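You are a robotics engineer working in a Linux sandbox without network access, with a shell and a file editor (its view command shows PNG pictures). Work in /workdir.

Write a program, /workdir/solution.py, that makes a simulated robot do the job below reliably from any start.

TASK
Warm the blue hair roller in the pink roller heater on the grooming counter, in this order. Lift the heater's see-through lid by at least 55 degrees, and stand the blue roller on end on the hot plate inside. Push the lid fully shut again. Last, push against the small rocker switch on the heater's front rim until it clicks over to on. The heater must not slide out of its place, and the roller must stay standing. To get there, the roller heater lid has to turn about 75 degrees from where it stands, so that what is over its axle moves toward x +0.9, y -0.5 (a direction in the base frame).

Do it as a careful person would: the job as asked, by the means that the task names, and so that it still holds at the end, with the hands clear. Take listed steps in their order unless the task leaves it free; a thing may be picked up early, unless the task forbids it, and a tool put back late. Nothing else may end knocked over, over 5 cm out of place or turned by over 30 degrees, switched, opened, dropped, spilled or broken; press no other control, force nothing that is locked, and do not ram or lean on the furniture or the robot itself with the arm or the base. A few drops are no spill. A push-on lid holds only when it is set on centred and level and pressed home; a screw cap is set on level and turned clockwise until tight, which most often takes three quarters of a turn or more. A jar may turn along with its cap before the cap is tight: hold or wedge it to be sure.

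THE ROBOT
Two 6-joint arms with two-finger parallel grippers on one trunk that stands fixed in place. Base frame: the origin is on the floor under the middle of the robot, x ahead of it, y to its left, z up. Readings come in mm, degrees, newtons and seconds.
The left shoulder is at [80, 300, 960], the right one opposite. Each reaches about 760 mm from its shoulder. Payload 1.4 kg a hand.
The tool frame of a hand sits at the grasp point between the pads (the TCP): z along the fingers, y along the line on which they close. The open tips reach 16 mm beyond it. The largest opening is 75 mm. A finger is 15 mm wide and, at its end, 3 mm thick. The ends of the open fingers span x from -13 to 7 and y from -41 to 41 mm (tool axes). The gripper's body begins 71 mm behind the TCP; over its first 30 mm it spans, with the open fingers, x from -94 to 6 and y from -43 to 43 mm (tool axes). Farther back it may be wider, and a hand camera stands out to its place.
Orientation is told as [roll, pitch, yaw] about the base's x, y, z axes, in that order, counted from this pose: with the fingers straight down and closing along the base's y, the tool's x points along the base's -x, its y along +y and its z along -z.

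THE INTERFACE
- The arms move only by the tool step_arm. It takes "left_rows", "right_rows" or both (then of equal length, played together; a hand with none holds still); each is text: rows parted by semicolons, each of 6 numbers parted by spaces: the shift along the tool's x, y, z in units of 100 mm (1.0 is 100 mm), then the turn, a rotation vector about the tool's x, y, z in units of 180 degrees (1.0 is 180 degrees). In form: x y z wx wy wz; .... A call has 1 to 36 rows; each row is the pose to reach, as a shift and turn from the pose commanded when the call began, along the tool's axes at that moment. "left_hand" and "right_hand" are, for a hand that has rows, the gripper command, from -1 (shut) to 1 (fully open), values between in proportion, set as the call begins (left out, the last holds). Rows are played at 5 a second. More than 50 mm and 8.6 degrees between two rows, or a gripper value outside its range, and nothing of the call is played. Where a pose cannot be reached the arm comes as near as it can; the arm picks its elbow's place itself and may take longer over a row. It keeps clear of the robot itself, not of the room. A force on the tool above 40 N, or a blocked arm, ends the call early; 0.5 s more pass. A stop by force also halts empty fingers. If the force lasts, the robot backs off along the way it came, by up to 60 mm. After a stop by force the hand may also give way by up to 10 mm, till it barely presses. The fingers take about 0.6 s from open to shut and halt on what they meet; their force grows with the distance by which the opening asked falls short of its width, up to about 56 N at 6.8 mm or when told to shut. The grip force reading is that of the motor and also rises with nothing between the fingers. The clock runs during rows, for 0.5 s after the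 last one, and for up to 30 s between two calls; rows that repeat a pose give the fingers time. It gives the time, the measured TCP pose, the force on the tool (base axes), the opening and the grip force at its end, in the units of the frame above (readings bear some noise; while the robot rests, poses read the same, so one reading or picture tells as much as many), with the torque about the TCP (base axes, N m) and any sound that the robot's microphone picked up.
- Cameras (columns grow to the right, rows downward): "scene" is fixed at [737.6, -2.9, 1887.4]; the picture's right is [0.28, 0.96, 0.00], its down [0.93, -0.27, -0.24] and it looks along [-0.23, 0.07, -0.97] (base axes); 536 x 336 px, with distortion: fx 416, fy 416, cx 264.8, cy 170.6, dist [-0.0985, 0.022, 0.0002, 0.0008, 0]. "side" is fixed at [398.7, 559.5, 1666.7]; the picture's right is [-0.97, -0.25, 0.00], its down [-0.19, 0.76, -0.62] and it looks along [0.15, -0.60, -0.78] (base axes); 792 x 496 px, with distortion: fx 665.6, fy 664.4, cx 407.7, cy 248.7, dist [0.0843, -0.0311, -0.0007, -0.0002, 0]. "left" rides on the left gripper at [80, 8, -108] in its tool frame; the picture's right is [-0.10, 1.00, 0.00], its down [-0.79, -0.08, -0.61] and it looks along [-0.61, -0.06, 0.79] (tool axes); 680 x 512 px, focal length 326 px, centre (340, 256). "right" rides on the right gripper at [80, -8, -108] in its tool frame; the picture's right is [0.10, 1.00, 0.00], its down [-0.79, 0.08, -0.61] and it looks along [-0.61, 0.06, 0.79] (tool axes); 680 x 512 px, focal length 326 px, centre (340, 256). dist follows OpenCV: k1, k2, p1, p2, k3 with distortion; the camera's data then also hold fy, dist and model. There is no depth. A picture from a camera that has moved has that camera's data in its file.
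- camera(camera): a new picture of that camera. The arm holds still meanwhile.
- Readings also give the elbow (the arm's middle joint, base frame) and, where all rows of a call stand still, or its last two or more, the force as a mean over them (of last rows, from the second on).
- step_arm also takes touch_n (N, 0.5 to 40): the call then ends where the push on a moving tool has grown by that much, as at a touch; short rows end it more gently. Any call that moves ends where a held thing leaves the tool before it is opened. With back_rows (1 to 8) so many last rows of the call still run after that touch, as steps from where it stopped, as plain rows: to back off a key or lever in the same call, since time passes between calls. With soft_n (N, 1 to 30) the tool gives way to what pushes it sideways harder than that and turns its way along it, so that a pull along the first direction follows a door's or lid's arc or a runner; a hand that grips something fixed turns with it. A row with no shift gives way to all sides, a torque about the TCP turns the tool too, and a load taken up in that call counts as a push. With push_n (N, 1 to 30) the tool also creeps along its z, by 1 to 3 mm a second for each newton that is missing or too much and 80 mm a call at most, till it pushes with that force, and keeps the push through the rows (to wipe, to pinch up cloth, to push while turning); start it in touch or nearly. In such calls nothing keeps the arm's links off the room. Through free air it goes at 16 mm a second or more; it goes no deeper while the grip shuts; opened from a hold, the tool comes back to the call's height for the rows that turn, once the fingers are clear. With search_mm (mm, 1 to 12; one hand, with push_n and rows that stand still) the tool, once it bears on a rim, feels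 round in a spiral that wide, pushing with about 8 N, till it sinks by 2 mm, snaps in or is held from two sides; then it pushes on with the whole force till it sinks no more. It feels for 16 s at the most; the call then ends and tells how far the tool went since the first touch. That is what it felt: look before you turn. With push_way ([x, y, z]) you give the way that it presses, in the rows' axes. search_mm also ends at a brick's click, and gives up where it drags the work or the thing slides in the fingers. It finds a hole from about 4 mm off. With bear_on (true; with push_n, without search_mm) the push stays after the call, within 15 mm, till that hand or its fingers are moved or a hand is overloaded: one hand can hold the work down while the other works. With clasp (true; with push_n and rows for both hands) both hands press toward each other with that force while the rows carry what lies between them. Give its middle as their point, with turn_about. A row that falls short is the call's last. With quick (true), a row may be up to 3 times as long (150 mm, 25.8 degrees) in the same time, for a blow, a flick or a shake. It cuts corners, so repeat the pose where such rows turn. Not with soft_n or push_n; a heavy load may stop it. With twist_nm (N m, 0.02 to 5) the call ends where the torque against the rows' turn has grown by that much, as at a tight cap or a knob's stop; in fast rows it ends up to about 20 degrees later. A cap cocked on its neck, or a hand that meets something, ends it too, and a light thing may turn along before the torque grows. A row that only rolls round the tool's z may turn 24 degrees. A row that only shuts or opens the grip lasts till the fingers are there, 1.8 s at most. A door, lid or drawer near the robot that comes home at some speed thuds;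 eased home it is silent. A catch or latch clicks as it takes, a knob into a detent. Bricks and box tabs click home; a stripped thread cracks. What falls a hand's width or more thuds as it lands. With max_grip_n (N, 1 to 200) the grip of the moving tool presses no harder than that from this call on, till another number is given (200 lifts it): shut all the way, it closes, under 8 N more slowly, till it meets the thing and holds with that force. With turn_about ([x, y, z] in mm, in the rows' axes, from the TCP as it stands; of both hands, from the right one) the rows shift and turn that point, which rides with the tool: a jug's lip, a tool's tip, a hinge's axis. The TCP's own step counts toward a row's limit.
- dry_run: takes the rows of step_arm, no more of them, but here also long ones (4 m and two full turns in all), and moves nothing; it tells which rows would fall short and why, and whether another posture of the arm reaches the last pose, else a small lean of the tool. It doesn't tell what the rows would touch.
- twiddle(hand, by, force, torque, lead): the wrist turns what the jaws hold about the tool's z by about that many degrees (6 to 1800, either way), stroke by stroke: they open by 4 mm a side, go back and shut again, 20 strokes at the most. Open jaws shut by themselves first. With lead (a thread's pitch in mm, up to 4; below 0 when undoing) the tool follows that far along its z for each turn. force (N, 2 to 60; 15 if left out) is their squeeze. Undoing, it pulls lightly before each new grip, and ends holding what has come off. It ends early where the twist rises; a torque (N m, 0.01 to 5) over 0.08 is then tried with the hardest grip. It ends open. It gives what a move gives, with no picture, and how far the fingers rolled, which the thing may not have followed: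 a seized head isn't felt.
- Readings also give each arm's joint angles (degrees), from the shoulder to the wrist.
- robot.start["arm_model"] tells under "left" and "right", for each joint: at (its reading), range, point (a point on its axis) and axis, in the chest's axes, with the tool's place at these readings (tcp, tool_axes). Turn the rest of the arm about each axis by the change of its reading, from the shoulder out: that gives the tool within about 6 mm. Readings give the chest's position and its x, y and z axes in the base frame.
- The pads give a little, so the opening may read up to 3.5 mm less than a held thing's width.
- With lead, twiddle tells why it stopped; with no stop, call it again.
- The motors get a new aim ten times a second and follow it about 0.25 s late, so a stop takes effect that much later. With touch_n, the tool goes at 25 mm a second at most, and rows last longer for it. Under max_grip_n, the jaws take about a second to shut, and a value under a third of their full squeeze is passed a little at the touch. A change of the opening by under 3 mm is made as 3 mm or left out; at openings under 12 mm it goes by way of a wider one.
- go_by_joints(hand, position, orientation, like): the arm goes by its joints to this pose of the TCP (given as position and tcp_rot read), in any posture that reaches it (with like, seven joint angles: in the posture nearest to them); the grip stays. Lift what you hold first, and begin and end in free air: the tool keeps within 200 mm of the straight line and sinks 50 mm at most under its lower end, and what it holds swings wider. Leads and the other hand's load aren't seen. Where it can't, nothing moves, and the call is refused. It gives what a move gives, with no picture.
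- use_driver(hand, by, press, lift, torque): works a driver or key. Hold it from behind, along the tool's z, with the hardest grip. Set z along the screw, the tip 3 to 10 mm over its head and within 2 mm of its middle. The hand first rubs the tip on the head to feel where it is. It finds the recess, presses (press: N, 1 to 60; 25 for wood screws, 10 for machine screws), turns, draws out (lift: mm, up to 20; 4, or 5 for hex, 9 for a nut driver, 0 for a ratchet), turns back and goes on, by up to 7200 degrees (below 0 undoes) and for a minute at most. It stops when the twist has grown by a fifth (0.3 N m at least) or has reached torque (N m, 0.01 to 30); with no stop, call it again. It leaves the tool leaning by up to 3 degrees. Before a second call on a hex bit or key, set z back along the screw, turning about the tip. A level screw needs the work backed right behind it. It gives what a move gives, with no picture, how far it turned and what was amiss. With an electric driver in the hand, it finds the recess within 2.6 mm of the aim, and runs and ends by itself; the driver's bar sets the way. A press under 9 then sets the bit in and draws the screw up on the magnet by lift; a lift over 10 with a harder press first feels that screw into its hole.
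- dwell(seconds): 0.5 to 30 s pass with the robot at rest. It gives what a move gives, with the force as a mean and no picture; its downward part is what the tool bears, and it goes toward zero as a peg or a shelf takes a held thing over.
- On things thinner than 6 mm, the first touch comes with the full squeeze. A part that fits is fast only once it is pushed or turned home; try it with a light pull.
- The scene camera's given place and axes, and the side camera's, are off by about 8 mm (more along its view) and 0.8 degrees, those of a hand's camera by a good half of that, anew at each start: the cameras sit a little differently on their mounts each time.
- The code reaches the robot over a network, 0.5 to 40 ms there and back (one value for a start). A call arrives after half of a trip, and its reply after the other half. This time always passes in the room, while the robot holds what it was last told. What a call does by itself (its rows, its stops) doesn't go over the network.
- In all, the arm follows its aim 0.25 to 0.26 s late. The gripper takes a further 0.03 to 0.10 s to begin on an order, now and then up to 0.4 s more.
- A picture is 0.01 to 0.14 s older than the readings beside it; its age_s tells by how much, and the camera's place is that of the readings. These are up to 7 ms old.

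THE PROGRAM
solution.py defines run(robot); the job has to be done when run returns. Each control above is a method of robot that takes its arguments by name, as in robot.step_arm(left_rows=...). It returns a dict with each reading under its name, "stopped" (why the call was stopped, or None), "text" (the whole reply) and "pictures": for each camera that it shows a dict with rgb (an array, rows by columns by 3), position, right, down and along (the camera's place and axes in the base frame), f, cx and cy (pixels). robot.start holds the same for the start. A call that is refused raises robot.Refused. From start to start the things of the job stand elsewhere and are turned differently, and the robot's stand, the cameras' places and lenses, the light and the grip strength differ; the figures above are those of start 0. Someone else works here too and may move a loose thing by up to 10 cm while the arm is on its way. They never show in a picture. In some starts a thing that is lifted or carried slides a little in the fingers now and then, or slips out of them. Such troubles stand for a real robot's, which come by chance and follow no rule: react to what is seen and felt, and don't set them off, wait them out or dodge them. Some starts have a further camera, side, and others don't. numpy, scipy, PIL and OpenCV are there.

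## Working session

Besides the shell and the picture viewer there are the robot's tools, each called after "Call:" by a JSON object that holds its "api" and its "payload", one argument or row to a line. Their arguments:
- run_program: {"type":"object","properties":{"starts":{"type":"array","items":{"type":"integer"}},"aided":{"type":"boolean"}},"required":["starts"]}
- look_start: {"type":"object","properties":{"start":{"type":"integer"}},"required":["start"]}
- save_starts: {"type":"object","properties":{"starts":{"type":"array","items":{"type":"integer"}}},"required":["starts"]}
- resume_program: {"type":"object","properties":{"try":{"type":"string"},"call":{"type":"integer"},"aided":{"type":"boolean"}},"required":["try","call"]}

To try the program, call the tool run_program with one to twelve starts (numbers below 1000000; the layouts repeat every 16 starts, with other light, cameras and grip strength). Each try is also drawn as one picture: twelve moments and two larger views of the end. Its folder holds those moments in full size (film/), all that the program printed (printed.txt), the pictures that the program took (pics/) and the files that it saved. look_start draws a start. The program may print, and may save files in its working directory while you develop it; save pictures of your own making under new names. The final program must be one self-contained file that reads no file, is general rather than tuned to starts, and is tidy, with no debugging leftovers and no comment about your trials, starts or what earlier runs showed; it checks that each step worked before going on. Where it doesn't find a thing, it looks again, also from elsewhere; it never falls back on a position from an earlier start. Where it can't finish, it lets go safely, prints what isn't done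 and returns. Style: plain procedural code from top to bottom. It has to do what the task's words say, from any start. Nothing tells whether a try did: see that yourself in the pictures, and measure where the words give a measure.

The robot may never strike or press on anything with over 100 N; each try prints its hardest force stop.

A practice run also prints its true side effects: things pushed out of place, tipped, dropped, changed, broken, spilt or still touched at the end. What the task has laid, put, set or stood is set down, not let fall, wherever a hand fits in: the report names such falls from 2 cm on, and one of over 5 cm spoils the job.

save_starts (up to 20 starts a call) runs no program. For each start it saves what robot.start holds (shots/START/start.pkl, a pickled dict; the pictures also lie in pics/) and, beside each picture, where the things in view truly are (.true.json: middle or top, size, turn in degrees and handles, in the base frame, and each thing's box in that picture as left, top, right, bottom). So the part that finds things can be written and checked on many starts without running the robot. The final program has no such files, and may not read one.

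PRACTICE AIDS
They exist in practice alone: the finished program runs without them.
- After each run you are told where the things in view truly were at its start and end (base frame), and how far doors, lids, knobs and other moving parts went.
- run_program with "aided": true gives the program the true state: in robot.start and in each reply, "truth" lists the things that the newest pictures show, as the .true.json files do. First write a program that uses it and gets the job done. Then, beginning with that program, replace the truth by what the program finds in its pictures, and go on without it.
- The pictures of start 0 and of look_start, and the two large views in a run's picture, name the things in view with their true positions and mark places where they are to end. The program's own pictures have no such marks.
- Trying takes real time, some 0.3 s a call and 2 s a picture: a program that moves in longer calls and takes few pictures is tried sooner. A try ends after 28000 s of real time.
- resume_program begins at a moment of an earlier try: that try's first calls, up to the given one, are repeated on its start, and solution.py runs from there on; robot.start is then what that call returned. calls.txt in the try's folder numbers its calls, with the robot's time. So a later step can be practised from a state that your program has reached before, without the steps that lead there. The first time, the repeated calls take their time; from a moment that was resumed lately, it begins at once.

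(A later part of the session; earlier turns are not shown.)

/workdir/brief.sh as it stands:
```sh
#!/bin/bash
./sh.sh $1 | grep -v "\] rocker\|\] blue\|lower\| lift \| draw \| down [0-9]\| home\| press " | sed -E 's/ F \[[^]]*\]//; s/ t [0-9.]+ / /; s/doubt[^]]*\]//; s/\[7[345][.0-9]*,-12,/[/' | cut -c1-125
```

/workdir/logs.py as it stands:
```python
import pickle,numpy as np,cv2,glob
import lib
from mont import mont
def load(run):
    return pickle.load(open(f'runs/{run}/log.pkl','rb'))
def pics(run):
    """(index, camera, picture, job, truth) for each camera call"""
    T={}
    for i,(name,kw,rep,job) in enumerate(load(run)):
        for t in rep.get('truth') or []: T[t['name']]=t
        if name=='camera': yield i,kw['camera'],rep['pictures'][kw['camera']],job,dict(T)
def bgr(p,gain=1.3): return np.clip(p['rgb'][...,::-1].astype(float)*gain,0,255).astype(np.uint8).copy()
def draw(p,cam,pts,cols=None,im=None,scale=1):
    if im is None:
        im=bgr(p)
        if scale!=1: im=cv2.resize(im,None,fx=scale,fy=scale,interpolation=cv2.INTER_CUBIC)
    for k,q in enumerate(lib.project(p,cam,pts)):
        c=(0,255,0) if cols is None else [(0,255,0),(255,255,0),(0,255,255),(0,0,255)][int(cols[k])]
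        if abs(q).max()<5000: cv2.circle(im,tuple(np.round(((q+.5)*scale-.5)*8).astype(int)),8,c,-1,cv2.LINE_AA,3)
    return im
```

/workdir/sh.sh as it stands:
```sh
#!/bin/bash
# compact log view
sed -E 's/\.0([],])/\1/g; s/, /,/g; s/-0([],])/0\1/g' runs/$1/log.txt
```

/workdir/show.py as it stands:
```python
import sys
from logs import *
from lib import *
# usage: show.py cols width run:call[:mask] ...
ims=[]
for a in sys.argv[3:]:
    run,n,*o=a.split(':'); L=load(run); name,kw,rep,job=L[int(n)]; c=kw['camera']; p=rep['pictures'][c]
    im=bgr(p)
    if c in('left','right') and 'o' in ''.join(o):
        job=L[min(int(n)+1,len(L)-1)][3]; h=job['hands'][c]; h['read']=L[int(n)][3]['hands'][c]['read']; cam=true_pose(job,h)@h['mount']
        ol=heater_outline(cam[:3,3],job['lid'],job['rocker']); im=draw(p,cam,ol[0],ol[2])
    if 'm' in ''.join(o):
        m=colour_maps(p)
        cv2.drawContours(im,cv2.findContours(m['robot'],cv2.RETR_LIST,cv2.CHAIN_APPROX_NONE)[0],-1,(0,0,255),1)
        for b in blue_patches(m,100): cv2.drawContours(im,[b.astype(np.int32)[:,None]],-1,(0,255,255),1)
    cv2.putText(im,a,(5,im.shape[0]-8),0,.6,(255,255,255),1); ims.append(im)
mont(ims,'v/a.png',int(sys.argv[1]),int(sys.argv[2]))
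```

Call:
{"api": "run_program", "payload": {
  "starts": [0,1,2,4,5],
  "aided": true
}}

```text
start 0: the program ran to its end; ended at 204 s after 137 calls; force stops 0; side effects: blue hair roller tipped; blue hair roller on the floor; blue hair roller was dropped, not set down; picture: runs/024_start0/film.png
truly, at the start (base frame, mm): roller heater lid middle [683.0, 148.0, 950.0], turned to -0.0 degrees (shut 0.0, open 95.0); blue hair roller middle [633.0, -43.0, 878.0], turned -76.0 degrees; roller heater hot plate top [684.0, 148.0, 889.0], turned -120.0 degrees; roller heater switch middle [569.0, 116.0, 889.0], turned to -12.0 degrees (shut -12.0, open 12.0); comb middle [524.0, -140.0, 852.0], turned -98.0 degrees; orange flannel middle [595.0, -421.0, 853.0], its own corners [[464.0, -334.0, 853.0], [506.0, -548.0, 853.0], [722.0, -506.0, 853.0], [680.0, -292.0, 853.0]], 100% lying open; roller heater middle [667.0, 158.0, 882.0], turned -120.0 degrees; electric toothbrush middle [694.0, -200.0, 958.0], turned -90.0 degrees; hair dryer middle [727.0, 490.0, 889.0], turned -90.0 degrees; pink bath sponge middle [574.0, -620.0, 870.0]; grooming counter top drawer middle [640.0, 0.0, 709.0], slid to 0.0 (shut 0.0, open 336.0)
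truly, at the end (base frame, mm): roller heater lid middle [752.0, 108.0, 989.0], turned to 74.3 degrees (shut 0.0, open 95.0); blue hair roller middle [205.0, 857.0, 17.0], turned 167.0 degrees; roller heater hot plate top [684.0, 148.0, 889.0], turned -120.0 degrees; roller heater switch middle [569.0, 116.0, 889.0], turned to -11.8 degrees (shut -12.0, open 12.0); comb middle [524.0, -140.0, 852.0], turned -98.0 degrees; orange flannel middle [595.0, -421.0, 853.0], its own corners [[464.0, -334.0, 853.0], [506.0, -548.0, 853.0], [722.0, -506.0, 853.0], [680.0, -292.0, 853.0]], 100% lying open; electric toothbrush middle [694.0, -200.0, 958.0], turned -90.0 degrees; roller heater middle [667.0, 157.0, 882.0], turned -120.0 degrees; hair dryer middle [727.0, 490.0, 889.0], turned -90.0 degrees; pink bath sponge middle [574.0, -620.0, 870.0]; hand soap pump head middle [821.0, -450.0, 1004.0], slid to -0.0 (shut 0.0, open 16.0)
truly, parts that move: roller heater lid turns from 0 (shut) to 95 (open) degrees: -0 at the start, -0 to 74.3 on the way, 74.3 at the end; roller heater switch turns from -12 (shut) to 12 (open) degrees: -12 at the start, -12 to -11.8 on the way, -11.8 at the end; grooming counter top drawer slides from 0 (shut) to 336 (open) mm: 0 at the start, 0 to 0 on the way, 0 at the end; hand soap pump head slides from 0 (shut) to 16 (open) mm: -0 at the start, -0 to -0 on the way, -0 at the end; counter power point third switch turns from -12 (shut) to 12 (open) degrees: 12 at the start, 12 to 12 on the way, 12 at the end; counter power point fourth switch turns from -12 (shut) to 12 (open) degrees: -12 at the start, -12 to -12 on the way, -12 at the end; grooming counter second drawer slides from 0 (shut) to 336 (open) mm: 0 at the start, 0 to 0 on the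 way, 0 at the end; hair dryer switch slides from 0 (shut) to 20 (open) mm: 0 at the start, 0 to 0 on the way, 0 at the end
Not done: stand the roller on the hot plate, shut the lid, switch on (no hand gets the roller to stand on the hot plate).

start 1: the program ran to its end; ended at 336 s after 232 calls; force stops 0; side effects: blue hair roller tipped; blue hair roller was dropped, not set down; blue hair roller was let fall 5 cm into its place; picture: runs/024_start1/film.png
truly, at the start (base frame, mm): roller heater lid middle [683.0, 48.0, 950.0], turned to -0.0 degrees (shut 0.0, open 95.0); blue hair roller middle [620.0, -212.0, 878.0], turned 153.0 degrees; roller heater hot plate top [684.0, 48.0, 889.0], turned -120.0 degrees; roller heater switch middle [569.0, 16.0, 889.0], turned to -12.0 degrees (shut -12.0, open 12.0); comb middle [524.0, -240.0, 852.0], turned -98.0 degrees; hair dryer middle [727.0, 390.0, 889.0], turned -90.0 degrees; orange flannel middle [595.0, -521.0, 853.0], its own corners [[464.0, -434.0, 853.0], [506.0, -648.0, 853.0], [722.0, -606.0, 853.0], [680.0, -392.0, 853.0]], 100% lying open; electric toothbrush middle [694.0, -300.0, 958.0], turned -90.0 degrees; hair dryer switch middle [724.0, 342.0, 904.0], slid to 0.0 (shut 0.0, open 20.0); grooming counter top drawer middle [640.0, -100.0, 709.0], slid to 0.0 (shut 0.0, open 336.0); roller heater middle [667.0, 58.0, 882.0], turned -120.0 degrees; toothbrush charger middle [824.0, -200.0, 871.0], turned -90.0 degrees; grooming counter left door middle [485.0, 364.0, 458.0], turned to 0.0 degrees (shut 0.0, open 100.0)
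truly, at the end (base frame, mm): roller heater lid middle [752.0, 8.0, 989.0], turned to 75.0 degrees (shut 0.0, open 95.0); blue hair roller middle [662.0, -20.0, 906.0], turned 39.0 degrees; roller heater hot plate top [684.0, 48.0, 889.0], turned -120.0 degrees; roller heater switch middle [568.0, 17.0, 889.0], turned to -12.0 degrees (shut -12.0, open 12.0); comb middle [524.0, -240.0, 852.0], turned -98.0 degrees; electric toothbrush middle [694.0, -300.0, 958.0], turned -90.0 degrees; hair dryer middle [727.0, 390.0, 889.0], turned -90.0 degrees; orange flannel middle [595.0, -521.0, 853.0], its own corners [[464.0, -434.0, 853.0], [506.0, -648.0, 853.0], [722.0, -606.0, 853.0], [680.0, -392.0, 853.0]], 100% lying open; hair dryer switch middle [724.0, 342.0, 904.0], slid to 0.0 (shut 0.0, open 20.0); roller heater middle [666.0, 58.0, 882.0], turned -120.0 degrees; grooming counter top drawer middle [640.0, -100.0, 709.0], slid to 0.0 (shut 0.0, open 336.0)
truly, parts that move: roller heater lid turns from 0 (shut) to 95 (open) degrees: -0 at the start, -0 to 75.2 on the way, 75 at the end; roller heater switch turns from -12 (shut) to 12 (open) degrees: -12 at the start, -12 to -12 on the way, -12 at the end; hair dryer switch slides from 0 (shut) to 20 (open) mm: 0 at the start, 0 to 0 on the way, 0 at the end; grooming counter top drawer slides from 0 (shut) to 336 (open) mm: 0 at the start, 0 to 0 on the way, 0 at the end; grooming counter left door turns from 0 (shut) to 100 (open) degrees: 0 at the start, 0 to 0 on the way, 0 at the end; counter power point second switch turns from -12 (shut) to 12 (open) degrees: 12 at the start, 12 to 12 on the way, 12 at the end; counter power point third switch turns from -12 (shut) to 12 (open) degrees: 12 at the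 start, 12 to 12 on the way, 12 at the end; counter power point first switch turns from -12 (shut) to 12 (open) degrees: 12 at the start, 12 to 12 on the way, 12 at the end
Not done: stand the roller on the hot plate, shut the lid, switch on (no hand gets the roller to stand on the hot plate).

start 2: the program ran to its end; ended at 183 s after 119 calls; force stops 0; side effects: blue hair roller on the floor; blue hair roller was dropped, not set down; picture: runs/024_start2/film.png
truly, at the start (base frame, mm): roller heater lid middle [733.0, 98.0, 950.0], turned to -0.0 degrees (shut 0.0, open 95.0); blue hair roller middle [691.0, -125.0, 878.0], turned -167.0 degrees; roller heater hot plate top [734.0, 98.0, 889.0], turned -120.0 degrees; roller heater switch middle [619.0, 66.0, 889.0], turned to -12.0 degrees (shut -12.0, open 12.0); comb middle [574.0, -190.0, 852.0], turned -98.0 degrees; orange flannel middle [645.0, -471.0, 853.0], its own corners [[514.0, -384.0, 853.0], [556.0, -598.0, 853.0], [772.0, -556.0, 853.0], [730.0, -342.0, 853.0]], 100% lying open; electric toothbrush middle [744.0, -250.0, 958.0], turned -90.0 degrees; hair dryer middle [777.0, 440.0, 889.0], turned -90.0 degrees; roller heater middle [717.0, 108.0, 882.0], turned -120.0 degrees; grooming counter top drawer middle [690.0, -50.0, 709.0], slid to 0.0 (shut 0.0, open 336.0); pink bath sponge middle [624.0, -670.0, 870.0]
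truly, at the end (base frame, mm): roller heater lid middle [802.0, 58.0, 989.0], turned to 74.4 degrees (shut 0.0, open 95.0); blue hair roller middle [377.0, 180.0, 28.0], turned 10.0 degrees; roller heater hot plate top [734.0, 98.0, 889.0], turned -120.0 degrees; roller heater switch middle [619.0, 66.0, 889.0], turned to -12.0 degrees (shut -12.0, open 12.0); comb middle [574.0, -190.0, 852.0], turned -98.0 degrees; orange flannel middle [645.0, -471.0, 853.0], its own corners [[514.0, -384.0, 853.0], [556.0, -598.0, 853.0], [772.0, -556.0, 853.0], [730.0, -342.0, 853.0]], 100% lying open; electric toothbrush middle [744.0, -250.0, 958.0], turned -90.0 degrees; hair dryer middle [777.0, 440.0, 889.0], turned -90.0 degrees; roller heater middle [717.0, 107.0, 882.0], turned -120.0 degrees
truly, parts that move: roller heater lid turns from 0 (shut) to 95 (open) degrees: -0 at the start, -0 to 74.8 on the way, 74.4 at the end; roller heater switch turns from -12 (shut) to 12 (open) degrees: -12 at the start, -12 to -12 on the way, -12 at the end; grooming counter top drawer slides from 0 (shut) to 336 (open) mm: 0 at the start, 0 to 0 on the way, 0 at the end; counter power point second switch turns from -12 (shut) to 12 (open) degrees: 12 at the start, 12 to 12 on the way, 12 at the end; counter power point third switch turns from -12 (shut) to 12 (open) degrees: 12 at the start, 12 to 12 on the way, 12 at the end; counter power point first switch turns from -12 (shut) to 12 (open) degrees: 12 at the start, 12 to 12 on the way, 12 at the end; counter power point fourth switch turns from -12 (shut) to 12 (open) degrees: -12 at the start, -12 to -12 on the way, -12 at the end; hand soap pump head slides from 0 (shut) to 16 (open) mm: -0 at the start, -0 to -0 on the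 way, -0 at the end
Not done: stand the roller on the hot plate, shut the lid, switch on (no hand gets the roller to stand on the hot plate).

start 4: the program ran to its end; ended at 282 s after 209 calls; force stops 0; side effects: none; picture: runs/024_start4/film.png
truly, at the start (base frame, mm): roller heater lid middle [683.0, 98.0, 950.0], turned to -0.0 degrees (shut 0.0, open 95.0); blue hair roller middle [632.0, -143.0, 878.0], turned 15.0 degrees; roller heater hot plate top [684.0, 98.0, 889.0], turned -120.0 degrees; roller heater switch middle [569.0, 66.0, 889.0], turned to -12.0 degrees (shut -12.0, open 12.0); comb middle [524.0, -190.0, 852.0], turned -98.0 degrees; orange flannel middle [595.0, -471.0, 853.0], its own corners [[464.0, -384.0, 853.0], [506.0, -598.0, 853.0], [722.0, -556.0, 853.0], [680.0, -342.0, 853.0]], 100% lying open; electric toothbrush middle [694.0, -250.0, 958.0], turned -90.0 degrees; hair dryer middle [727.0, 440.0, 889.0], turned -90.0 degrees; roller heater middle [667.0, 108.0, 882.0], turned -120.0 degrees; grooming counter top drawer middle [640.0, -50.0, 709.0], slid to 0.0 (shut 0.0, open 336.0); pink bath sponge middle [574.0, -670.0, 870.0]
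truly, at the end (base frame, mm): roller heater lid middle [751.0, 59.0, 989.0], turned to 73.1 degrees (shut 0.0, open 95.0); blue hair roller middle [678.0, 102.0, 917.0], turned -93.0 degrees; roller heater hot plate top [684.0, 98.0, 889.0], turned -120.0 degrees; roller heater switch middle [569.0, 66.0, 889.0], turned to -12.0 degrees (shut -12.0, open 12.0); comb middle [524.0, -190.0, 852.0], turned -98.0 degrees; orange flannel middle [595.0, -471.0, 853.0], its own corners [[464.0, -384.0, 853.0], [506.0, -598.0, 853.0], [722.0, -556.0, 853.0], [680.0, -342.0, 853.0]], 100% lying open; electric toothbrush middle [694.0, -250.0, 958.0], turned -90.0 degrees; hair dryer middle [727.0, 440.0, 889.0], turned -90.0 degrees; roller heater middle [667.0, 108.0, 882.0], turned -120.0 degrees; pink bath sponge middle [574.0, -670.0, 870.0]
truly, parts that move: roller heater lid turns from 0 (shut) to 95 (open) degrees: -0 at the start, -0 to 73.3 on the way, 73.1 at the end; roller heater switch turns from -12 (shut) to 12 (open) degrees: -12 at the start, -12 to -12 on the way, -12 at the end; grooming counter top drawer slides from 0 (shut) to 336 (open) mm: 0 at the start, 0 to 0 on the way, 0 at the end; counter power point second switch turns from -12 (shut) to 12 (open) degrees: 12 at the start, 12 to 12 on the way, 12 at the end; counter power point third switch turns from -12 (shut) to 12 (open) degrees: 12 at the start, 12 to 12 on the way, 12 at the end; counter power point first switch turns from -12 (shut) to 12 (open) degrees: 12 at the start, 12 to 12 on the way, 12 at the end; counter power point fourth switch turns from -12 (shut) to 12 (open) degrees: -12 at the start, -12 to -12 on the way, -12 at the end; hand soap pump head slides from 0 (shut)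 to 16 (open) mm: -0 at the start, -0 to -0 on the way, -0 at the end
Not done: shut the lid, switch on (experiment over).

start 5: the program ran to its end; ended at 267 s after 170 calls; force stops 0; side effects: none; picture: runs/024_start5/film.png
truly, at the start (base frame, mm): roller heater lid middle [733.0, 48.0, 950.0], turned to -0.0 degrees (shut 0.0, open 95.0); blue hair roller middle [673.0, -276.0, 878.0], turned 63.0 degrees; roller heater hot plate top [734.0, 48.0, 889.0], turned -120.0 degrees; roller heater switch middle [619.0, 16.0, 889.0], turned to -12.0 degrees (shut -12.0, open 12.0); comb middle [574.0, -240.0, 852.0], turned -98.0 degrees; orange flannel middle [645.0, -521.0, 853.0], its own corners [[514.0, -434.0, 853.0], [556.0, -648.0, 853.0], [772.0, -606.0, 853.0], [730.0, -392.0, 853.0]], 100% lying open; hair dryer middle [777.0, 390.0, 889.0], turned -90.0 degrees; electric toothbrush middle [744.0, -300.0, 958.0], turned -90.0 degrees; hair dryer switch middle [774.0, 342.0, 904.0], slid to 0.0 (shut 0.0, open 20.0); grooming counter top drawer middle [690.0, -100.0, 709.0], slid to 0.0 (shut 0.0, open 336.0); roller heater middle [717.0, 58.0, 882.0], turned -120.0 degrees
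truly, at the end (base frame, mm): roller heater lid middle [801.0, 9.0, 989.0], turned to 75.3 degrees (shut 0.0, open 95.0); blue hair roller middle [736.0, 50.0, 917.0], turned 53.0 degrees; roller heater hot plate top [732.0, 49.0, 889.0], turned -120.0 degrees; roller heater switch middle [617.0, 17.0, 889.0], turned to -12.0 degrees (shut -12.0, open 12.0); comb middle [574.0, -240.0, 852.0], turned -98.0 degrees; hair dryer middle [777.0, 390.0, 889.0], turned -90.0 degrees; electric toothbrush middle [744.0, -300.0, 958.0], turned -90.0 degrees; orange flannel middle [645.0, -521.0, 853.0], its own corners [[514.0, -434.0, 853.0], [556.0, -648.0, 853.0], [772.0, -606.0, 853.0], [730.0, -392.0, 853.0]], 100% lying open; hair dryer switch middle [774.0, 342.0, 904.0], slid to 0.0 (shut 0.0, open 20.0); roller heater middle [715.0, 59.0, 882.0], turned -120.0 degrees
truly, parts that move: roller heater lid turns from 0 (shut) to 95 (open) degrees: -0 at the start, -0 to 75.3 on the way, 75.3 at the end; roller heater switch turns from -12 (shut) to 12 (open) degrees: -12 at the start, -12 to -12 on the way, -12 at the end; hair dryer switch slides from 0 (shut) to 20 (open) mm: 0 at the start, 0 to 0 on the way, 0 at the end; grooming counter top drawer slides from 0 (shut) to 336 (open) mm: 0 at the start, 0 to 0 on the way, 0 at the end; counter power point second switch turns from -12 (shut) to 12 (open) degrees: 12 at the start, 12 to 12 on the way, 12 at the end; counter power point third switch turns from -12 (shut) to 12 (open) degrees: 12 at the start, 12 to 12 on the way, 12 at the end; counter power point first switch turns from -12 (shut) to 12 (open) degrees: 12 at the start, 12 to 12 on the way, 12 at the end; counter power point fourth switch turns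 from -12 (shut) to 12 (open) degrees: -12 at the start, -12 to -12 on the way, -12 at the end
Not done: shut the lid, switch on (experiment over).
```

```bash
cd /workdir && cat > ev.sh <<'E'
#!/bin/bash
./sh.sh $1 | grep "after drop\|released\|gripped\|lifted\|note\|\] grip \|bore\|placing\|laying\|>>" | sed -E 's/ t [0-9.]+ tcp (\[[^]]*\]).* w / \1 w/; s/\[7[345][.0-9]*,-1[12][.0-9]*,/[/; s/None ..(left|right) hand out of reach,approached as far as the arm can://' | cut -c1-105 | sed -n '/note/,$p'
E
chmod +x ev.sh; for s in 0 1 2 4 5; do echo == $s; ./ev.sh 024_start$s; done
```

```text
== 0
[57] note dropped at [-18,-112,141]
[59] after drop [-16.7,-112.3,139] w0.0 [[-750,375,-833],90]
== 1
[64] note dropped at [-15,-87,135]
[66] after drop [-15,-87.1,135.4] w0.8 [[34,-69,56],90]
[74] bore 0.04 0.9
[74] grip -57.17 0 -17.17 [1.1,0,8.3] [-0.5,0,0.8] [0.8,-0.2,-0.5]
[92] bore 0.01 0.89
[92] grip -57.2 0 -17.2 [1.1,0,8.3] [-0.5,0,0.8] [0.8,-0.2,-0.5]
[112] bore -0.02 0.9
[112] grip -56.02 0 -16.02 [1.1,0,8.4] [-0.6,0,0.8] [0.8,-0.2,-0.6]
[135] bore 0.02 0.9
[135] grip -57.01 0 -17.01 [1.1,0,8.3] [-0.5,0,0.8] [0.8,-0.2,-0.5]
[152] bore -0.03 0.89
[152] grip -57.04 0 -17.04 [1.1,0,8.3] [-0.5,0,0.8] [0.8,-0.2,-0.5]
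[175] bore -0.06 0.89
[175] grip -56.66 0 -16.66 [1.1,0,8.3] [-0.5,0,0.8] [0.8,-0.2,-0.5]
[197] bore -0.03 0.89
[197] grip -56.43 0 -16.43 [1.1,0,8.3] [-0.5,0,0.8] [0.8,-0.2,-0.5]
[214] bore -0.03 0.89
[214] grip -56.82 0 -16.82 [1.1,0,8.3] [-0.5,0,0.8] [0.8,-0.2,-0.5]
== 2
[54] note dropped at [-31,-125,148]
[56] after drop [-30.9,-125.1,147.5] w0.8 [[-331,-107,-822],0]
== 4
[52] note dropped at [5,-52,135]
[54] after drop [4.2,-52.9,131.2] w0.6 [[8,-42,56],90]
[62] bore -0.07 0.88
[62] grip -51.96 0 -11.96 [1.4,0,8.6] [-0.7,0,0.7] [0.7,-0.1,-0.7]
[82] bore -0.02 0.88
[82] grip -52.8 0 -12.8 [1.4,0,8.6] [-0.7,0,0.7] [0.7,-0.1,-0.7]
[101] bore 0.11 0.88
[101] grip -52.25 0 -12.25 [1.4,0,8.6] [-0.7,0,0.7] [0.7,-0.1,-0.7]
[120] bore 0.05 0.88
[120] grip -53.55 0 -13.55 [1.3,0,8.5] [-0.7,0,0.7] [0.8,-0.1,-0.7]
[135] gripped [5.6,-41.4,57.7] w33.6 [[8,-43,56],90]
[136] lifted [2.9,-42.1,106.6] w33.6 [[5,-45,105],91]
[137] placing -275.79 [19.3,42,68.2] [0.8,0.2,0.6]
[137] laying -86.99
[139]    >>  row 2 (row 2: joint 4,6 at its end (1 is at the shoulder); short by 3.0 mm and 6.0 degrees)'
[142]    >>  row 9 (row 9: joint 6 at its end (1 is at the shoulder); short by 8.0 mm and 1.0 degrees)']
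[158] released [-150.5,-69.7,21.5] w51.6 [[-154,-72,17],90]
[159]    >>  row 2 (row 2: joint 6 at its end (1 is at the shoulder); short by 10.0 mm and 1.0 degrees)']
[161]    >>  row 1 (row 1: joint 6 at its end (1 is at the shoulder); short by 10.0 mm and 0.0 degrees)']
[163]    >>  row 4 (row 4: joint 4,6 at its end (1 is at the shoulder); short by 13.0 mm and 1.0 degrees)
[174] bore 0.44 0.68
[174] grip -15.13 46 -22.35 [17.7,0,13.4] [-1,0,-0.2] [0.1,0.2,-1]
[186] gripped [-154.3,-89.3,26] w34.2 [[-154,-72,17],90]
[187] lifted [-156.5,-88.1,61.7] w34.2 [[-156,-72,52],90]
[188] placing 5.82 [4.4,-1.2,86.6] [1,0.2,-0.2]
[202] released [3.6,-1.4,85.6] w52.2 [[13,0,67],0]
== 5
[51] note dropped at [1,-70,134]
[53] after drop [0.9,-70.4,134] w0.0 [[-5,-25,56],90]
[61] bore 0.06 0.41
[61] grip -105.0 0
[68] bore 0.05 0.94
[68] grip -105.0 0
[79] bore -0.13 0.4
[79] grip -105.0 0
[86] bore 0.02 0.94
[86] grip -105.0 0
[97] bore 0.07 0.4
[97] grip -82.08 0 -42.08 [0,0,5] [0,1,0] [0.8,0,-0.6]
[113] gripped [-8.2,-27.3,60] w56.9 [[-9,-22,57],90]
[114]    >>  row 4 (row 4: the arm is stretched; short by 11.0 mm and 0.0 degrees)']
[115] lifted [-14.4,-27.8,56] w56.7 [[-13,-23,61],90]
[116] placing -48.87 [6.4,12.7,66.6] [0.8,0.6,0]
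[116] laying -40.45
[125] released [-203.5,43.3,10.7] w74.7 [[-199,42,17],90]
[135] bore 0.54 0.74
[135] grip -16.19 50 -22.03 [9.7,0,12.2] [-1,0,-0.2] [0.2,-0.1,-1]
[147] gripped [-208.1,55.1,17.7] w34.0 [[-200,40,17],90]
[148] lifted [-209.5,55.1,57.1] w34.0 [[-201,40,56],90]
[149] placing 7.47 [10.9,-1.1,80] [1,0.1,-0.2]
[163] released [8,-1.4,76] w52.0 [[23,3,67],0]
```

```bash
cd /workdir && ./brief.sh 024_start1 | sed -n '/^\[70\]/,/^\[86\]/p;/^\[92\]/,/^\[106\]/p' | cut -c1-130; ./brief.sh 024_start4 | sed -n '/^\[60\]/,/^\[76\]/p'; python3 show.py 3 520 024_start1:74:m 024_start1:77:m 024_start1:81:m 024_start4:62:m 024_start4:65:m 024_start4:69:m 2>&1 | tail -1
```

```text
[70] register left [-0.7,3.1,0.2] [-0.2,0,0]  245 0.87
[70] lid 75.5 rocker 12 tcp [-153.7,4.8,157.2] lag [-3,1.6,2.1] w 0.0 [[34,-69,56],90]
[72] roller [29.8,-69.7,58.1] [0.9,-0.4,0] 0.42
[74] roller [27.9,-70,59.3] [0.9,-0.3,0] 0.38
[74] bore 0.04 0.9
[74] grip -57.17 0 -17.17 [1.1,0,8.3] [-0.5,0,0.8] [0.8,-0.2,-0.5]
[76] roller [34.9,-67.1,57.9] [0.9,-0.3,0] 1.28
[76] approach tcp [-31.4,-55.2,95.2] lag [0.5,-0.1,-1.2] w 59.0 [[34,-69,56],90]
[79] roller [29.4,-71.5,57.2] [0.9,-0.5,0] 0.26
[79] approach tcp [6.3,-59.9,77.6] lag [-1.3,2,4.2] w 59.0 [[34,-69,56],90]
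[83] roller 1.5
[83] approach tcp [23.5,-69.2,63.5] lag [0.7,-0.7,10.8] w 59.0 [[34,-69,56],90]
[88] register left [0.3,-0.3,-0.2] [0,0,0.2]  247 0.87
[88] lid 75.5 rocker 12 tcp [-153.3,0.6,156.5] lag [-3.6,0.9,1.7] w 0.0 [[35,-70,56],90]
[90] roller [30.5,-69.6,57.6] [0.9,-0.4,0] 0.35
[92] roller [28.4,-69.6,58.6] [0.9,-0.3,0] 0.38
[92] roller [28.4,-69.6,58.6] [0.9,-0.3,0] 0.38
[92] bore 0.01 0.89
[92] bore 0.01 0.89
[92] grip -57.2 0 -17.2 [1.1,0,8.3] [-0.5,0,0.8] [0.8,-0.2,-0.5]
[92] grip -57.2 0 -17.2 [1.1,0,8.3] [-0.5,0,0.8] [0.8,-0.2,-0.5]
[94] roller [47,-67.8,52.8] [0.9,-0.2,-0.3] 1.24
[94] roller [47,-67.8,52.8] [0.9,-0.2,-0.3] 1.24
[94] approach tcp [-31.1,-55.7,96.6] lag [0.4,-0.9,0.2] w 59.0 [[35,-70,56],90]
[94] approach tcp [-31.1,-55.7,96.6] lag [0.4,-0.9,0.2] w 59.0 [[35,-70,56],90]
[97] roller [33.9,-69.8,57.5] [0.9,-0.4,0] 0.4
[97] roller [33.9,-69.8,57.5] [0.9,-0.4,0] 0.4
[97] approach tcp [18.4,-64.9,72.9] lag [-0.2,1,5] w 59.0 [[35,-70,56],90]
[97] approach tcp [18.4,-64.9,72.9] lag [-0.2,1,5] w 59.0 [[35,-70,56],90]
[103] roller 1.5
[103] roller 1.5
[103] approach tcp [27.5,-68.5,63] lag [-0.4,-0.4,5.3] w 59.0 [[35,-70,56],90]
[103] approach tcp [27.5,-68.5,63] lag [-0.4,-0.4,5.3] w 59.0 [[35,-70,56],90]
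[108] register left [0,0,-0.3] [-0.1,0,-0.1]  240 0.84
[108] register left [0,0,-0.3] [-0.1,0,-0.1]  240 0.84
[108] lid 75.0 rocker 12 tcp [-153.2,1.3,156.6] lag [-3.2,1.3,1.8] w 0.0 [[35,-70,56],90]
[108] lid 75.0 rocker 12 tcp [-153.2,1.3,156.6] lag [-3.2,1.3,1.8] w 0.0 [[35,-70,56],90]
[110] roller [28.2,-69.9,58.1] [0.9,-0.3,0] 0.31
[110] roller [28.2,-69.9,58.1] [0.9,-0.3,0] 0.31
[112] roller [26.4,-70,59] [0.9,-0.3,0] 0.45
[112] roller [26.4,-70,59] [0.9,-0.3,0] 0.45
[112] bore -0.02 0.9
[112] bore -0.02 0.9
[112] grip -56.02 0 -16.02 [1.1,0,8.4] [-0.6,0,0.8] [0.8,-0.2,-0.6]
[112] grip -56.02 0 -16.02 [1.1,0,8.4] [-0.6,0,0.8] [0.8,-0.2,-0.6]
[114] roller [32.5,-66.8,57.8] [0.9,-0.4,0] 0.48
[114] roller [32.5,-66.8,57.8] [0.9,-0.4,0] 0.48
[114] approach tcp [-30.5,-56.3,97.8] lag [0.8,-0.6,-1.9] w 59.0 [[35,-70,56],90]
[114] approach tcp [-30.5,-56.3,97.8] lag [0.8,-0.6,-1.9] w 59.0 [[35,-70,56],90]
[117] roller [28.3,-68.2,56.7] [0.9,-0.4,0] 0.68
[117] roller [28.3,-68.2,56.7] [0.9,-0.4,0] 0.68
[117] approach tcp [4.6,-59.5,80.4] lag [-1.7,2.7,5.4] w 59.0 [[35,-70,56],90]
[117] approach tcp [4.6,-59.5,80.4] lag [-1.7,2.7,5.4] w 59.0 [[35,-70,56],90]
[123] roller 1.5
[123] roller 1.5
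[123] approach tcp [23.2,-67.4,59.8] lag [2.2,1.4,4.2] w 59.0 [[35,-70,56],90]
[123] approach tcp [23.2,-67.4,59.8] lag [2.2,1.4,4.2] w 59.0 [[35,-70,56],90]
[127] register left [0.1,-0.6,0.5] [0.1,0,0.2]  241 0.85
[127] register left [0.1,-0.6,0.5] [0.1,0,0.2]  241 0.85
[127] lid 75.0 rocker 12 tcp [-153.4,0,157.1] lag [-3.5,0.6,1.6] w 0.0 [[35,-70,56],90]
[127] lid 75.0 rocker 12 tcp [-153.4,0,157.1] lag [-3.5,0.6,1.6] w 0.0 [[35,-70,56],90]
[127] roller [20.9,-68.1,61] [0.9,-0.3,0] 0.25
[127] roller [20.9,-68.1,61] [0.9,-0.3,0] 0.25
[131] register left [-0.1,0.5,-0.1] [-0.1,0,-0.1]  222 0.81
[131] register left [-0.1,0.5,-0.1] [-0.1,0,-0.1]  222 0.81
[131] lid 75.0 rocker 12 tcp [-154.3,0.6,155.8] lag [-4.2,0,0.9] w 0.0 [[35,-70,56],90]
[131] lid 75.0 rocker 12 tcp [-154.3,0.6,155.8] lag [-4.2,0,0.9] w 0.0 [[35,-70,56],90]
[133] roller [29,-69.6,58.2] [0.9,-0.3,0] 0.35
[133] roller [29,-69.6,58.2] [0.9,-0.3,0] 0.35
[135] roller [27.7,-69.7,58.8] [0.9,-0.3,0] 0.35
[135] roller [27.7,-69.7,58.8] [0.9,-0.3,0] 0.35
[135] bore 0.02 0.9
[135] bore 0.02 0.9
[135] grip -57.01 0 -17.01 [1.1,0,8.3] [-0.5,0,0.8] [0.8,-0.2,-0.5]
[135] grip -57.01 0 -17.01 [1.1,0,8.3] [-0.5,0,0.8] [0.8,-0.2,-0.5]
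[137] roller [47.5,-68,53] [0.9,-0.2,-0.3] 1.22
[137] roller [47.5,-68,53] [0.9,-0.2,-0.3] 1.22
[137] approach tcp [-32,-55.6,97.9] lag [0.1,-0.7,1.4] w 59.0 [[35,-70,56],90]
[137] approach tcp [-32,-55.6,97.9] lag [0.1,-0.7,1.4] w 59.0 [[35,-70,56],90]
[140] roller 1.5
[140] roller 1.5
[140] approach tcp [18.5,-65.5,78.9] lag [-0.1,1,11.4] w 59.0 [[35,-70,56],90]
[140] approach tcp [18.5,-65.5,78.9] lag [-0.1,1,11.4] w 59.0 [[35,-70,56],90]
[144] register left [0,0.1,-0.1] [0,0,0]  233 0.84
[144] register left [0,0.1,-0.1] [0,0,0]  233 0.84
[144] lid 75.0 rocker 12 tcp [-153.8,0.2,156] lag [-3.8,0.1,1.1] w 0.0 [[35,-70,56],90]
[144] lid 75.0 rocker 12 tcp [-153.8,0.2,156] lag [-3.8,0.1,1.1] w 0.0 [[35,-70,56],90]
[144] roller [25.8,-69,59.2] [0.9,-0.4,0] 0.26
[144] roller [25.8,-69,59.2] [0.9,-0.4,0] 0.26
[148] register left [0.2,-0.8,-0.2] [0.1,0,0.1]  225 0.81
[148] register left [0.2,-0.8,-0.2] [0.1,0,0.1]  225 0.81
[148] lid 75.5 rocker 12 tcp [-154.2,0.4,156] lag [-4.5,1.2,1.2] w 0.0 [[35,-70,56],90]
[148] lid 75.5 rocker 12 tcp [-154.2,0.4,156] lag [-4.5,1.2,1.2] w 0.0 [[35,-70,56],90]
[150] roller [29.3,-70.4,58] [0.9,-0.3,0] 0.34
[150] roller [29.3,-70.4,58] [0.9,-0.3,0] 0.34
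[152] roller [27.9,-70.5,58.9] [0.9,-0.3,0] 0.39
[152] roller [27.9,-70.5,58.9] [0.9,-0.3,0] 0.39
[152] bore -0.03 0.89
[152] bore -0.03 0.89
[152] grip -57.04 0 -17.04 [1.1,0,8.3] [-0.5,0,0.8] [0.8,-0.2,-0.5]
[152] grip -57.04 0 -17.04 [1.1,0,8.3] [-0.5,0,0.8] [0.8,-0.2,-0.5]
[154] roller [33.1,-66.9,57.7] [0.9,-0.3,0] 1.3
[154] roller [33.1,-66.9,57.7] [0.9,-0.3,0] 1.3
[154] approach tcp [-31.8,-56.7,95.5] lag [0.1,-1.1,-0.9] w 59.0 [[35,-70,56],90]
[154] approach tcp [-31.8,-56.7,95.5] lag [0.1,-1.1,-0.9] w 59.0 [[35,-70,56],90]
[157] roller [29.7,-72.1,56.7] [0.9,-0.5,0] 0.52
[157] roller [29.7,-72.1,56.7] [0.9,-0.5,0] 0.52
[157] approach tcp [4.4,-59.8,78.6] lag [-1.5,0.7,5.8] w 59.0 [[35,-70,56],90]
[157] approach tcp [4.4,-59.8,78.6] lag [-1.5,0.7,5.8] w 59.0 [[35,-70,56],90]
[163] roller 1.5
[163] roller 1.5
[163] approach tcp [23.3,-70.3,59.2] lag [-0.3,0.2,5.9] w 59.0 [[35,-70,56],90]
[163] approach tcp [23.3,-70.3,59.2] lag [-0.3,0.2,5.9] w 59.0 [[35,-70,56],90]
[167] register left [0.4,0.2,0] [-0.1,0.1,0.1]  234 0.85
[167] register left [0.4,0.2,0] [-0.1,0.1,0.1]  234 0.85
[167] lid 75.5 rocker 12 tcp [-152.1,1.7,158.2] lag [-2.5,1.4,3.2] w 0.0 [[36,-70,56],90]
[167] lid 75.5 rocker 12 tcp [-152.1,1.7,158.2] lag [-2.5,1.4,3.2] w 0.0 [[36,-70,56],90]
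[167] roller [19.1,-67.5,61.7] [0.9,-0.3,0] 0.29
[167] roller [19.1,-67.5,61.7] [0.9,-0.3,0] 0.29
[171] register left [-0.5,0.1,0.2] [0,-0.1,-0.1]  229 0.83
[171] register left [-0.5,0.1,0.2] [0,-0.1,-0.1]  229 0.83
[171] lid 75.5 rocker 12 tcp [-154.3,1.6,156.4] lag [-3.9,1.5,1.2] w 0.0 [[36,-70,56],90]
[171] lid 75.5 rocker 12 tcp [-154.3,1.6,156.4] lag [-3.9,1.5,1.2] w 0.0 [[36,-70,56],90]
[173] roller [28.8,-69.5,58.1] [0.9,-0.3,0] 0.33
[173] roller [28.8,-69.5,58.1] [0.9,-0.3,0] 0.33
[175] roller [27.9,-69.6,59] [0.9,-0.3,0] 0.42
[175] roller [27.9,-69.6,59] [0.9,-0.3,0] 0.42
[175] bore -0.06 0.89
[175] bore -0.06 0.89
[175] grip -56.66 0 -16.66 [1.1,0,8.3] [-0.5,0,0.8] [0.8,-0.2,-0.5]
[175] grip -56.66 0 -16.66 [1.1,0,8.3] [-0.5,0,0.8] [0.8,-0.2,-0.5]
[177] roller [32.4,-66.5,57.8] [0.9,-0.3,0] 1.29
[177] roller [32.4,-66.5,57.8] [0.9,-0.3,0] 1.29
[177] approach tcp [-31.7,-55.7,96.2] lag [0.1,-0.8,-0.2] w 59.0 [[36,-70,56],90]
[177] approach tcp [-31.7,-55.7,96.2] lag [0.1,-0.8,-0.2] w 59.0 [[36,-70,56],90]
[180] roller [28.6,-71.6,56.9] [0.9,-0.5,0] 0.25
[180] roller [28.6,-71.6,56.9] [0.9,-0.5,0] 0.25
[180] approach tcp [3,-58.8,78.3] lag [-2,1.7,4.9] w 59.0 [[36,-70,56],90]
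[180] approach tcp [3,-58.8,78.3] lag [-2,1.7,4.9] w 59.0 [[36,-70,56],90]
[185] roller 1.5
[185] roller 1.5
[185] approach tcp [22.9,-69.4,61.3] lag [0.1,-0.1,9.3] w 59.0 [[36,-70,56],90]
[185] approach tcp [22.9,-69.4,61.3] lag [0.1,-0.1,9.3] w 59.0 [[36,-70,56],90]
[189] register left [0.4,-0.3,-0.2] [0,-0.1,0]  238 0.84
[189] register left [0.4,-0.3,-0.2] [0,-0.1,0]  238 0.84
[189] lid 75.5 rocker 12 tcp [-153.2,-0.5,156.3] lag [-3.6,-0.2,1.4] w 0.0 [[36,-70,56],90]
[189] lid 75.5 rocker 12 tcp [-153.2,-0.5,156.3] lag [-3.6,-0.2,1.4] w 0.0 [[36,-70,56],90]
[189] roller [20.5,-67.9,61.1] [0.9,-0.3,0] 0.3
[189] roller [20.5,-67.9,61.1] [0.9,-0.3,0] 0.3
[193] register left [-0.2,0,0.1] [0,0,0]  240 0.84
[193] register left [-0.2,0,0.1] [0,0,0]  240 0.84
[193] lid 75.5 rocker 12 tcp [-154.2,1.6,156.8] lag [-4.1,1.6,1.7] w 0.0 [[36,-70,56],90]
[193] lid 75.5 rocker 12 tcp [-154.2,1.6,156.8] lag [-4.1,1.6,1.7] w 0.0 [[36,-70,56],90]
[195] roller [28.7,-70.3,58.2] [0.9,-0.3,0] 0.36
[195] roller [28.7,-70.3,58.2] [0.9,-0.3,0] 0.36
[197] roller [28,-70.2,58.5] [0.9,-0.3,0] 0.43
[197] roller [28,-70.2,58.5] [0.9,-0.3,0] 0.43
[197] bore -0.03 0.89
[197] bore -0.03 0.89
[197] grip -56.43 0 -16.43 [1.1,0,8.3] [-0.5,0,0.8] [0.8,-0.2,-0.5]
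[197] grip -56.43 0 -16.43 [1.1,0,8.3] [-0.5,0,0.8] [0.8,-0.2,-0.5]
[199] roller [49.7,-69.1,53.3] [1,-0.2,-0.2] 1.12
[199] roller [49.7,-69.1,53.3] [1,-0.2,-0.2] 1.12
[199] approach tcp [-31.8,-56.3,95.7] lag [0,-1,-0.8] w 59.8 [[36,-70,56],90]
[199] approach tcp [-31.8,-56.3,95.7] lag [0,-1,-0.8] w 59.8 [[36,-70,56],90]
[202] roller 1.5
[202] roller 1.5
[202] approach tcp [20,-66.5,74.2] lag [-1.1,1.4,6.5] w 59.8 [[36,-70,56],90]
[202] approach tcp [20,-66.5,74.2] lag [-1.1,1.4,6.5] w 59.8 [[36,-70,56],90]
[206] register left [0.3,0,0.1] [0,0.1,0.1]  231 0.84
[206] register left [0.3,0,0.1] [0,0.1,0.1]  231 0.84
[206] lid 75.5 rocker 12 tcp [-154.1,1.2,156] lag [-4.4,1.3,1] w 0.0 [[36,-70,56],90]
[206] lid 75.5 rocker 12 tcp [-154.1,1.2,156] lag [-4.4,1.3,1] w 0.0 [[36,-70,56],90]
[206] roller [27.6,-69.1,58.7] [0.9,-0.4,0] 0.34
[206] roller [27.6,-69.1,58.7] [0.9,-0.4,0] 0.34
[210] register left [-0.2,-0.2,-0.2] [0,-0.1,0]  233 0.84
[210] register left [-0.2,-0.2,-0.2] [0,-0.1,0]  233 0.84
[210] lid 75.5 rocker 12 tcp [-153.6,0.9,155.6] lag [-3.4,1,0.7] w 0.0 [[36,-70,56],90]
[210] lid 75.5 rocker 12 tcp [-153.6,0.9,155.6] lag [-3.4,1,0.7] w 0.0 [[36,-70,56],90]
[212] roller [29.3,-70.3,58] [0.9,-0.3,0] 0.38
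[212] roller [29.3,-70.3,58] [0.9,-0.3,0] 0.38
[214] roller [28.3,-70.4,58.4] [0.9,-0.3,0] 0.31
[214] roller [28.3,-70.4,58.4] [0.9,-0.3,0] 0.31
[214] bore -0.03 0.89
[214] bore -0.03 0.89
[214] grip -56.82 0 -16.82 [1.1,0,8.3] [-0.5,0,0.8] [0.8,-0.2,-0.5]
[214] grip -56.82 0 -16.82 [1.1,0,8.3] [-0.5,0,0.8] [0.8,-0.2,-0.5]
[216] roller [35.2,-69.8,55.4] [0.9,-0.4,-0.2] 1.34
[216] roller [35.2,-69.8,55.4] [0.9,-0.4,-0.2] 1.34
[216] approach tcp [-31.6,-55.9,93.9] lag [-0.1,-0.3,-2.6] w 59.0 [[36,-70,56],90]
[216] approach tcp [-31.6,-55.9,93.9] lag [-0.1,-0.3,-2.6] w 59.0 [[36,-70,56],90]
[219] roller [41.3,-70.2,56.6] [1,-0.3,0] 0.96
[219] roller [41.3,-70.2,56.6] [1,-0.3,0] 0.96
[219] approach tcp [7.5,-60.5,77.2] lag [-1,-0.8,5.5] w 59.0 [[36,-70,56],90]
[219] approach tcp [7.5,-60.5,77.2] lag [-1,-0.8,5.5] w 59.0 [[36,-70,56],90]
[225] roller 1.5
[225] roller 1.5
[225] approach tcp [36.9,-68.9,59.9] lag [4.4,1.5,7.5] w 59.0 [[36,-70,56],90]
[225] approach tcp [36.9,-68.9,59.9] lag [4.4,1.5,7.5] w 59.0 [[36,-70,56],90]
[229] register left [0,0,0] [0.1,0,0]  234 0.82
[229] register left [0,0,0] [0.1,0,0]  234 0.82
[229] lid 75.5 rocker 12 tcp [-152.4,2,155.8] lag [-2.4,2,0.9] w 0.0 [[36,-70,56],90]
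[229] lid 75.5 rocker 12 tcp [-152.4,2,155.8] lag [-2.4,2,0.9] w 0.0 [[36,-70,56],90]
[229] roller [23.3,-68.2,60.2] [0.9,-0.4,0] 0.3
[229] roller [23.3,-68.2,60.2] [0.9,-0.4,0] 0.3
[60] roller [10.2,-41.2,56.3] [1,-0.2,0] 0.31
[62] roller [8.6,-41.5,57.6] [1,-0.2,0] 0.3
[62] bore -0.07 0.88
[62] grip -51.96 0 -11.96 [1.4,0,8.6] [-0.7,0,0.7] [0.7,-0.1,-0.7]
[65] roller [10.3,-39.7,56.6] [1,-0.2,0] 0.36
[65] approach tcp [-42.7,-36.6,112] lag [0.4,-1.7,8.5] w 59.7 [[8,-42,56],90]
[68] roller [9.3,-42,57.3] [1,-0.2,0] 0.37
[68] approach tcp [-13.9,-37.5,82.4] lag [0.9,0.5,5.6] w 59.7 [[8,-42,56],90]
[73] roller [10,-43.2,65.2] [0,-1,0] 0.02
[73] approach tcp [3.5,-41.4,62.6] lag [-0.3,1,4.3] w 59.7 [[8,-42,56],90]
[78] register left [0.1,0.5,-0.1] [0,0,0]  262 0.89
[78] lid 74.0 rocker 12 tcp [-152.8,1.2,154.7] lag [-2.9,0.8,-0.2] w 0.0 [[8,-43,56],90]
[80] roller [10.1,-40.7,56.2] [1,-0.2,0] 0.28
[82] roller [10.1,-40.6,56.9] [1,-0.2,0] 0.33
[82] bore -0.02 0.88
[82] grip -52.8 0 -12.8 [1.4,0,8.6] [-0.7,0,0.7] [0.7,-0.1,-0.7]
[85] roller [9.9,-38.8,56.9] [1,-0.2,0] 0.37
[85] approach tcp [-42.3,-34.9,112.5] lag [-1.8,-1,6.9] w 58.9 [[8,-43,56],90]
[88] roller [9.4,-41.6,57] [1,-0.2,0] 0.43
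[88] approach tcp [-15.5,-37.5,82.3] lag [-2.6,0,3.7] w 58.9 [[8,-43,56],90]
[92] roller [10.2,-43,64.9] [0,-1,0] 0.01
[92] approach tcp [3.6,-41,63.9] lag [-1,1.5,3] w 58.9 [[8,-43,56],90]
[97] register left [0.1,-0.5,-0.1] [-0.1,0.1,0]  249 0.85
[97] lid 74.0 rocker 12 tcp [-154.9,0.5,153.4] lag [-5,1,-1.5] w 0.0 [[8,-43,56],90]
[99] roller [10.8,-41,55.8] [1,-0.2,0] 0.3
[101] roller [9.8,-41.1,57.1] [1,-0.2,0] 0.3
[101] bore 0.11 0.88
[101] grip -52.25 0 -12.25 [1.4,0,8.6] [-0.7,0,0.7] [0.7,-0.1,-0.7]
[104] roller [9.9,-39.5,56.9] [1,-0.2,0] 0.35
[104] approach tcp [-42.6,-35.6,112.5] lag [-1.3,-1.4,6.5] w 59.7 [[8,-43,56],90]
[107] roller [9.2,-42,56.7] [1,-0.2,0] 0.41
[107] approach tcp [-15.1,-38.5,83.8] lag [-1.7,-0.1,5.6] w 59.7 [[8,-43,56],90]
[111] roller [10,-43.5,64.3] [0,-1,0] 0.0
[111] approach tcp [5.1,-41.6,64.9] lag [0.6,1.5,6.6] w 59.7 [[8,-43,56],90]
[116] register left [-0.2,-0.1,-0.3] [0,-0.1,0.1]  238 0.89
[116] lid 74.0 rocker 12 tcp [-153.4,0.3,155.5] lag [-3.2,0.4,0.8] w 0.0 [[8,-43,56],90]
[118] roller [8.8,-41.5,56.5] [1,-0.2,0] 0.29
[120] roller [13.1,-39.1,56] [1,-0.2,0] 0.35
[120] bore 0.05 0.88
[120] grip -53.55 0 -13.55 [1.3,0,8.5] [-0.7,0,0.7] [0.8,-0.1,-0.7]
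[123] roller [10.9,-39.4,56.7] [1,-0.2,0] 0.37
[123] approach tcp [-41.8,-34.4,105.8] lag [-0.5,-2.1,5.1] w 58.9 [[8,-43,56],90]
[126] roller [12.2,-42.6,56.1] [1,-0.2,0] 0.44
[126] approach tcp [-15.5,-36.6,80.5] lag [-2.9,0.2,3] w 58.9 [[8,-43,56],90]
[131] roller [9.6,-42.3,56.5] [1,-0.2,0] 0.59
[131] approach tcp [7.1,-42,62.3] lag [-0.5,1,9.4] w 58.9 [[8,-43,56],90]
[135] gripped tcp [5.6,-41.4,57.7] lag [2.6,1.6,1.1] w 33.6 [[8,-43,56],90]
[136] lifted tcp [2.9,-42.1,106.6] lag [-0.1,0.9,0] w 33.6 [[5,-45,105],91]
[137] roller [1,-43.4,107.8] [1,-0.3,0.1] 0.95
[137] held [0,-1.6,-2.1] [-0.7,-0.1,0.7]
[137] placing -275.79 [19.3,42,68.2] [0.8,0.2,0.6]
[137] laying -86.99
[139]    >> None ['left hand out of reach,approached as far as the arm can: row 2 (row 2: joint 4,6 at its end (1 is at the s
[141] roller [-195.7,-78.2,121.8] [0,-1,0] 1.08
[141] held [-0.5,-2.1,-1.5] [-0.7,-0.1,0.7]
[142]    >> None ['left hand out of reach,approached as far as the arm can: row 9 (row 9: joint 6 at its end (1 is at the sho
[156] down tcp [-156.6,-69.9,19] lag [1.3,0,10.3] w 33.6 [[-155,-72,19],93]
[158] released tcp [-150.5,-69.7,21.5] lag [7.4,0.2,12.8] w 51.6 [[-154,-72,17],90]
[159]    >> None ['left hand out of reach,approached as far as the arm can: row 2 (row 2: joint 6 at its end (1 is at the sho
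[161]    >> None ['left hand out of reach,approached as far as the arm can: row 1 (row 1: joint 6 at its end (1 is at the sho
[163]    >> None ['left hand out of reach,approached as far as the arm can: row 4 (row 4: joint 4,6 at its end (1 is at the s
[166] register left [0.4,-0.6,0.2] [0.1,0,-0.1]  220 0.76
[166] lid 74.0 rocker 12 tcp [-150.3,0.6,157.2] lag [-0.8,1.2,1.9] w 0.0 [[-154,-72,17],90]
[166] roller 1.5
[170] register left [-0.2,0.8,0.2] [-0.1,0.1,0]  250 0.77
[170] lid 74.0 rocker 12 tcp [-154.9,0.7,155.7] lag [-4.7,-0.2,0.5] w 0.0 [[-154,-72,17],90]
[172] roller [-153.4,-70.9,17.9] [0,-1,0] 0.41
[174] roller [-152.3,-72.2,18.1] [0,-1,0] 0.32
[174] bore 0.44 0.68
[174] grip -15.13 46 -22.35 [17.7,0,13.4] [-1,0,-0.2] [0.1,0.2,-1]
[178] roller [-152.6,-68,18.9] [0,-1,0] 0.47
[178] approach tcp [-162.9,-103.4,89.5] lag [-0.1,-1.5,2.7] w 60.0 [[-154,-72,17],90]
[181] roller [-153.2,-68.8,17.8] [0,-1,0] 0.35
[181] approach tcp [-156.1,-92.7,57.1] lag [1,-0.9,7.3] w 60.0 [[-154,-72,17],90]
[184] roller [-153.5,-69.1,18.2] [0,-1,-0.1] 0.4
[184] approach tcp [-153.5,-88.7,28.5] lag [1.4,-0.5,6.6] w 60.0 [[-154,-72,17],90]
[186] gripped tcp [-154.3,-89.3,26] lag [0.6,-1,4.1] w 34.2 [[-154,-72,17],90]
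[187] lifted tcp [-156.5,-88.1,61.7] lag [-1.6,0.1,-10.2] w 34.2 [[-156,-72,52],90]
[188] roller [-156.1,-68.6,53.8] [0,-1,0] 0.57
[188] held [17.7,-0.2,11.3] [-1,0,-0.1]
[188] placing 5.82 [4.4,-1.2,86.6] [1,0.2,-0.2]
[191] register left [0.4,-3.9,-0.9] [0.2,0.4,-0.5]  145 0.7
[191] roller [-93.9,-28.6,124.1] [0.4,0.1,0.9] 0.38
[191] held [18,0,11.1] [-1,0,-0.2]
[191] carry tcp [-92.9,-28.5,145.3] lag [0.1,-2.2,-7.4] w 34.2 [[-94,-29,124],24]
[193] register left [0,0.2,0.1] [0.2,0.2,0]  23 0.79
[193] roller [8.6,-1.6,109.8] [0,0,1] 0.35
[193] held [17.6,-0.3,12] [-1,0,-0.2]
[200] down tcp [3.6,-1.2,87.2] lag [1.9,-0.7,12.6] w 34.2 [[12,0,68],1]
[202] released tcp [3.6,-1.4,85.6] lag [1.9,-0.8,11] w 52.2 [[13,0,67],0]
[207] register left [-0.1,4.3,0.9] [-0.3,-0.3,0.4]  237 0.81
[207] lid 74.0 rocker 12 tcp [-153.5,2.9,155.9] lag [-3.4,-1.4,0] w 22.0 [[13,0,67],0]
[207] roller [5.3,0.2,70.3] [0,0,1] 0.1
KeyError: 'camera'
```

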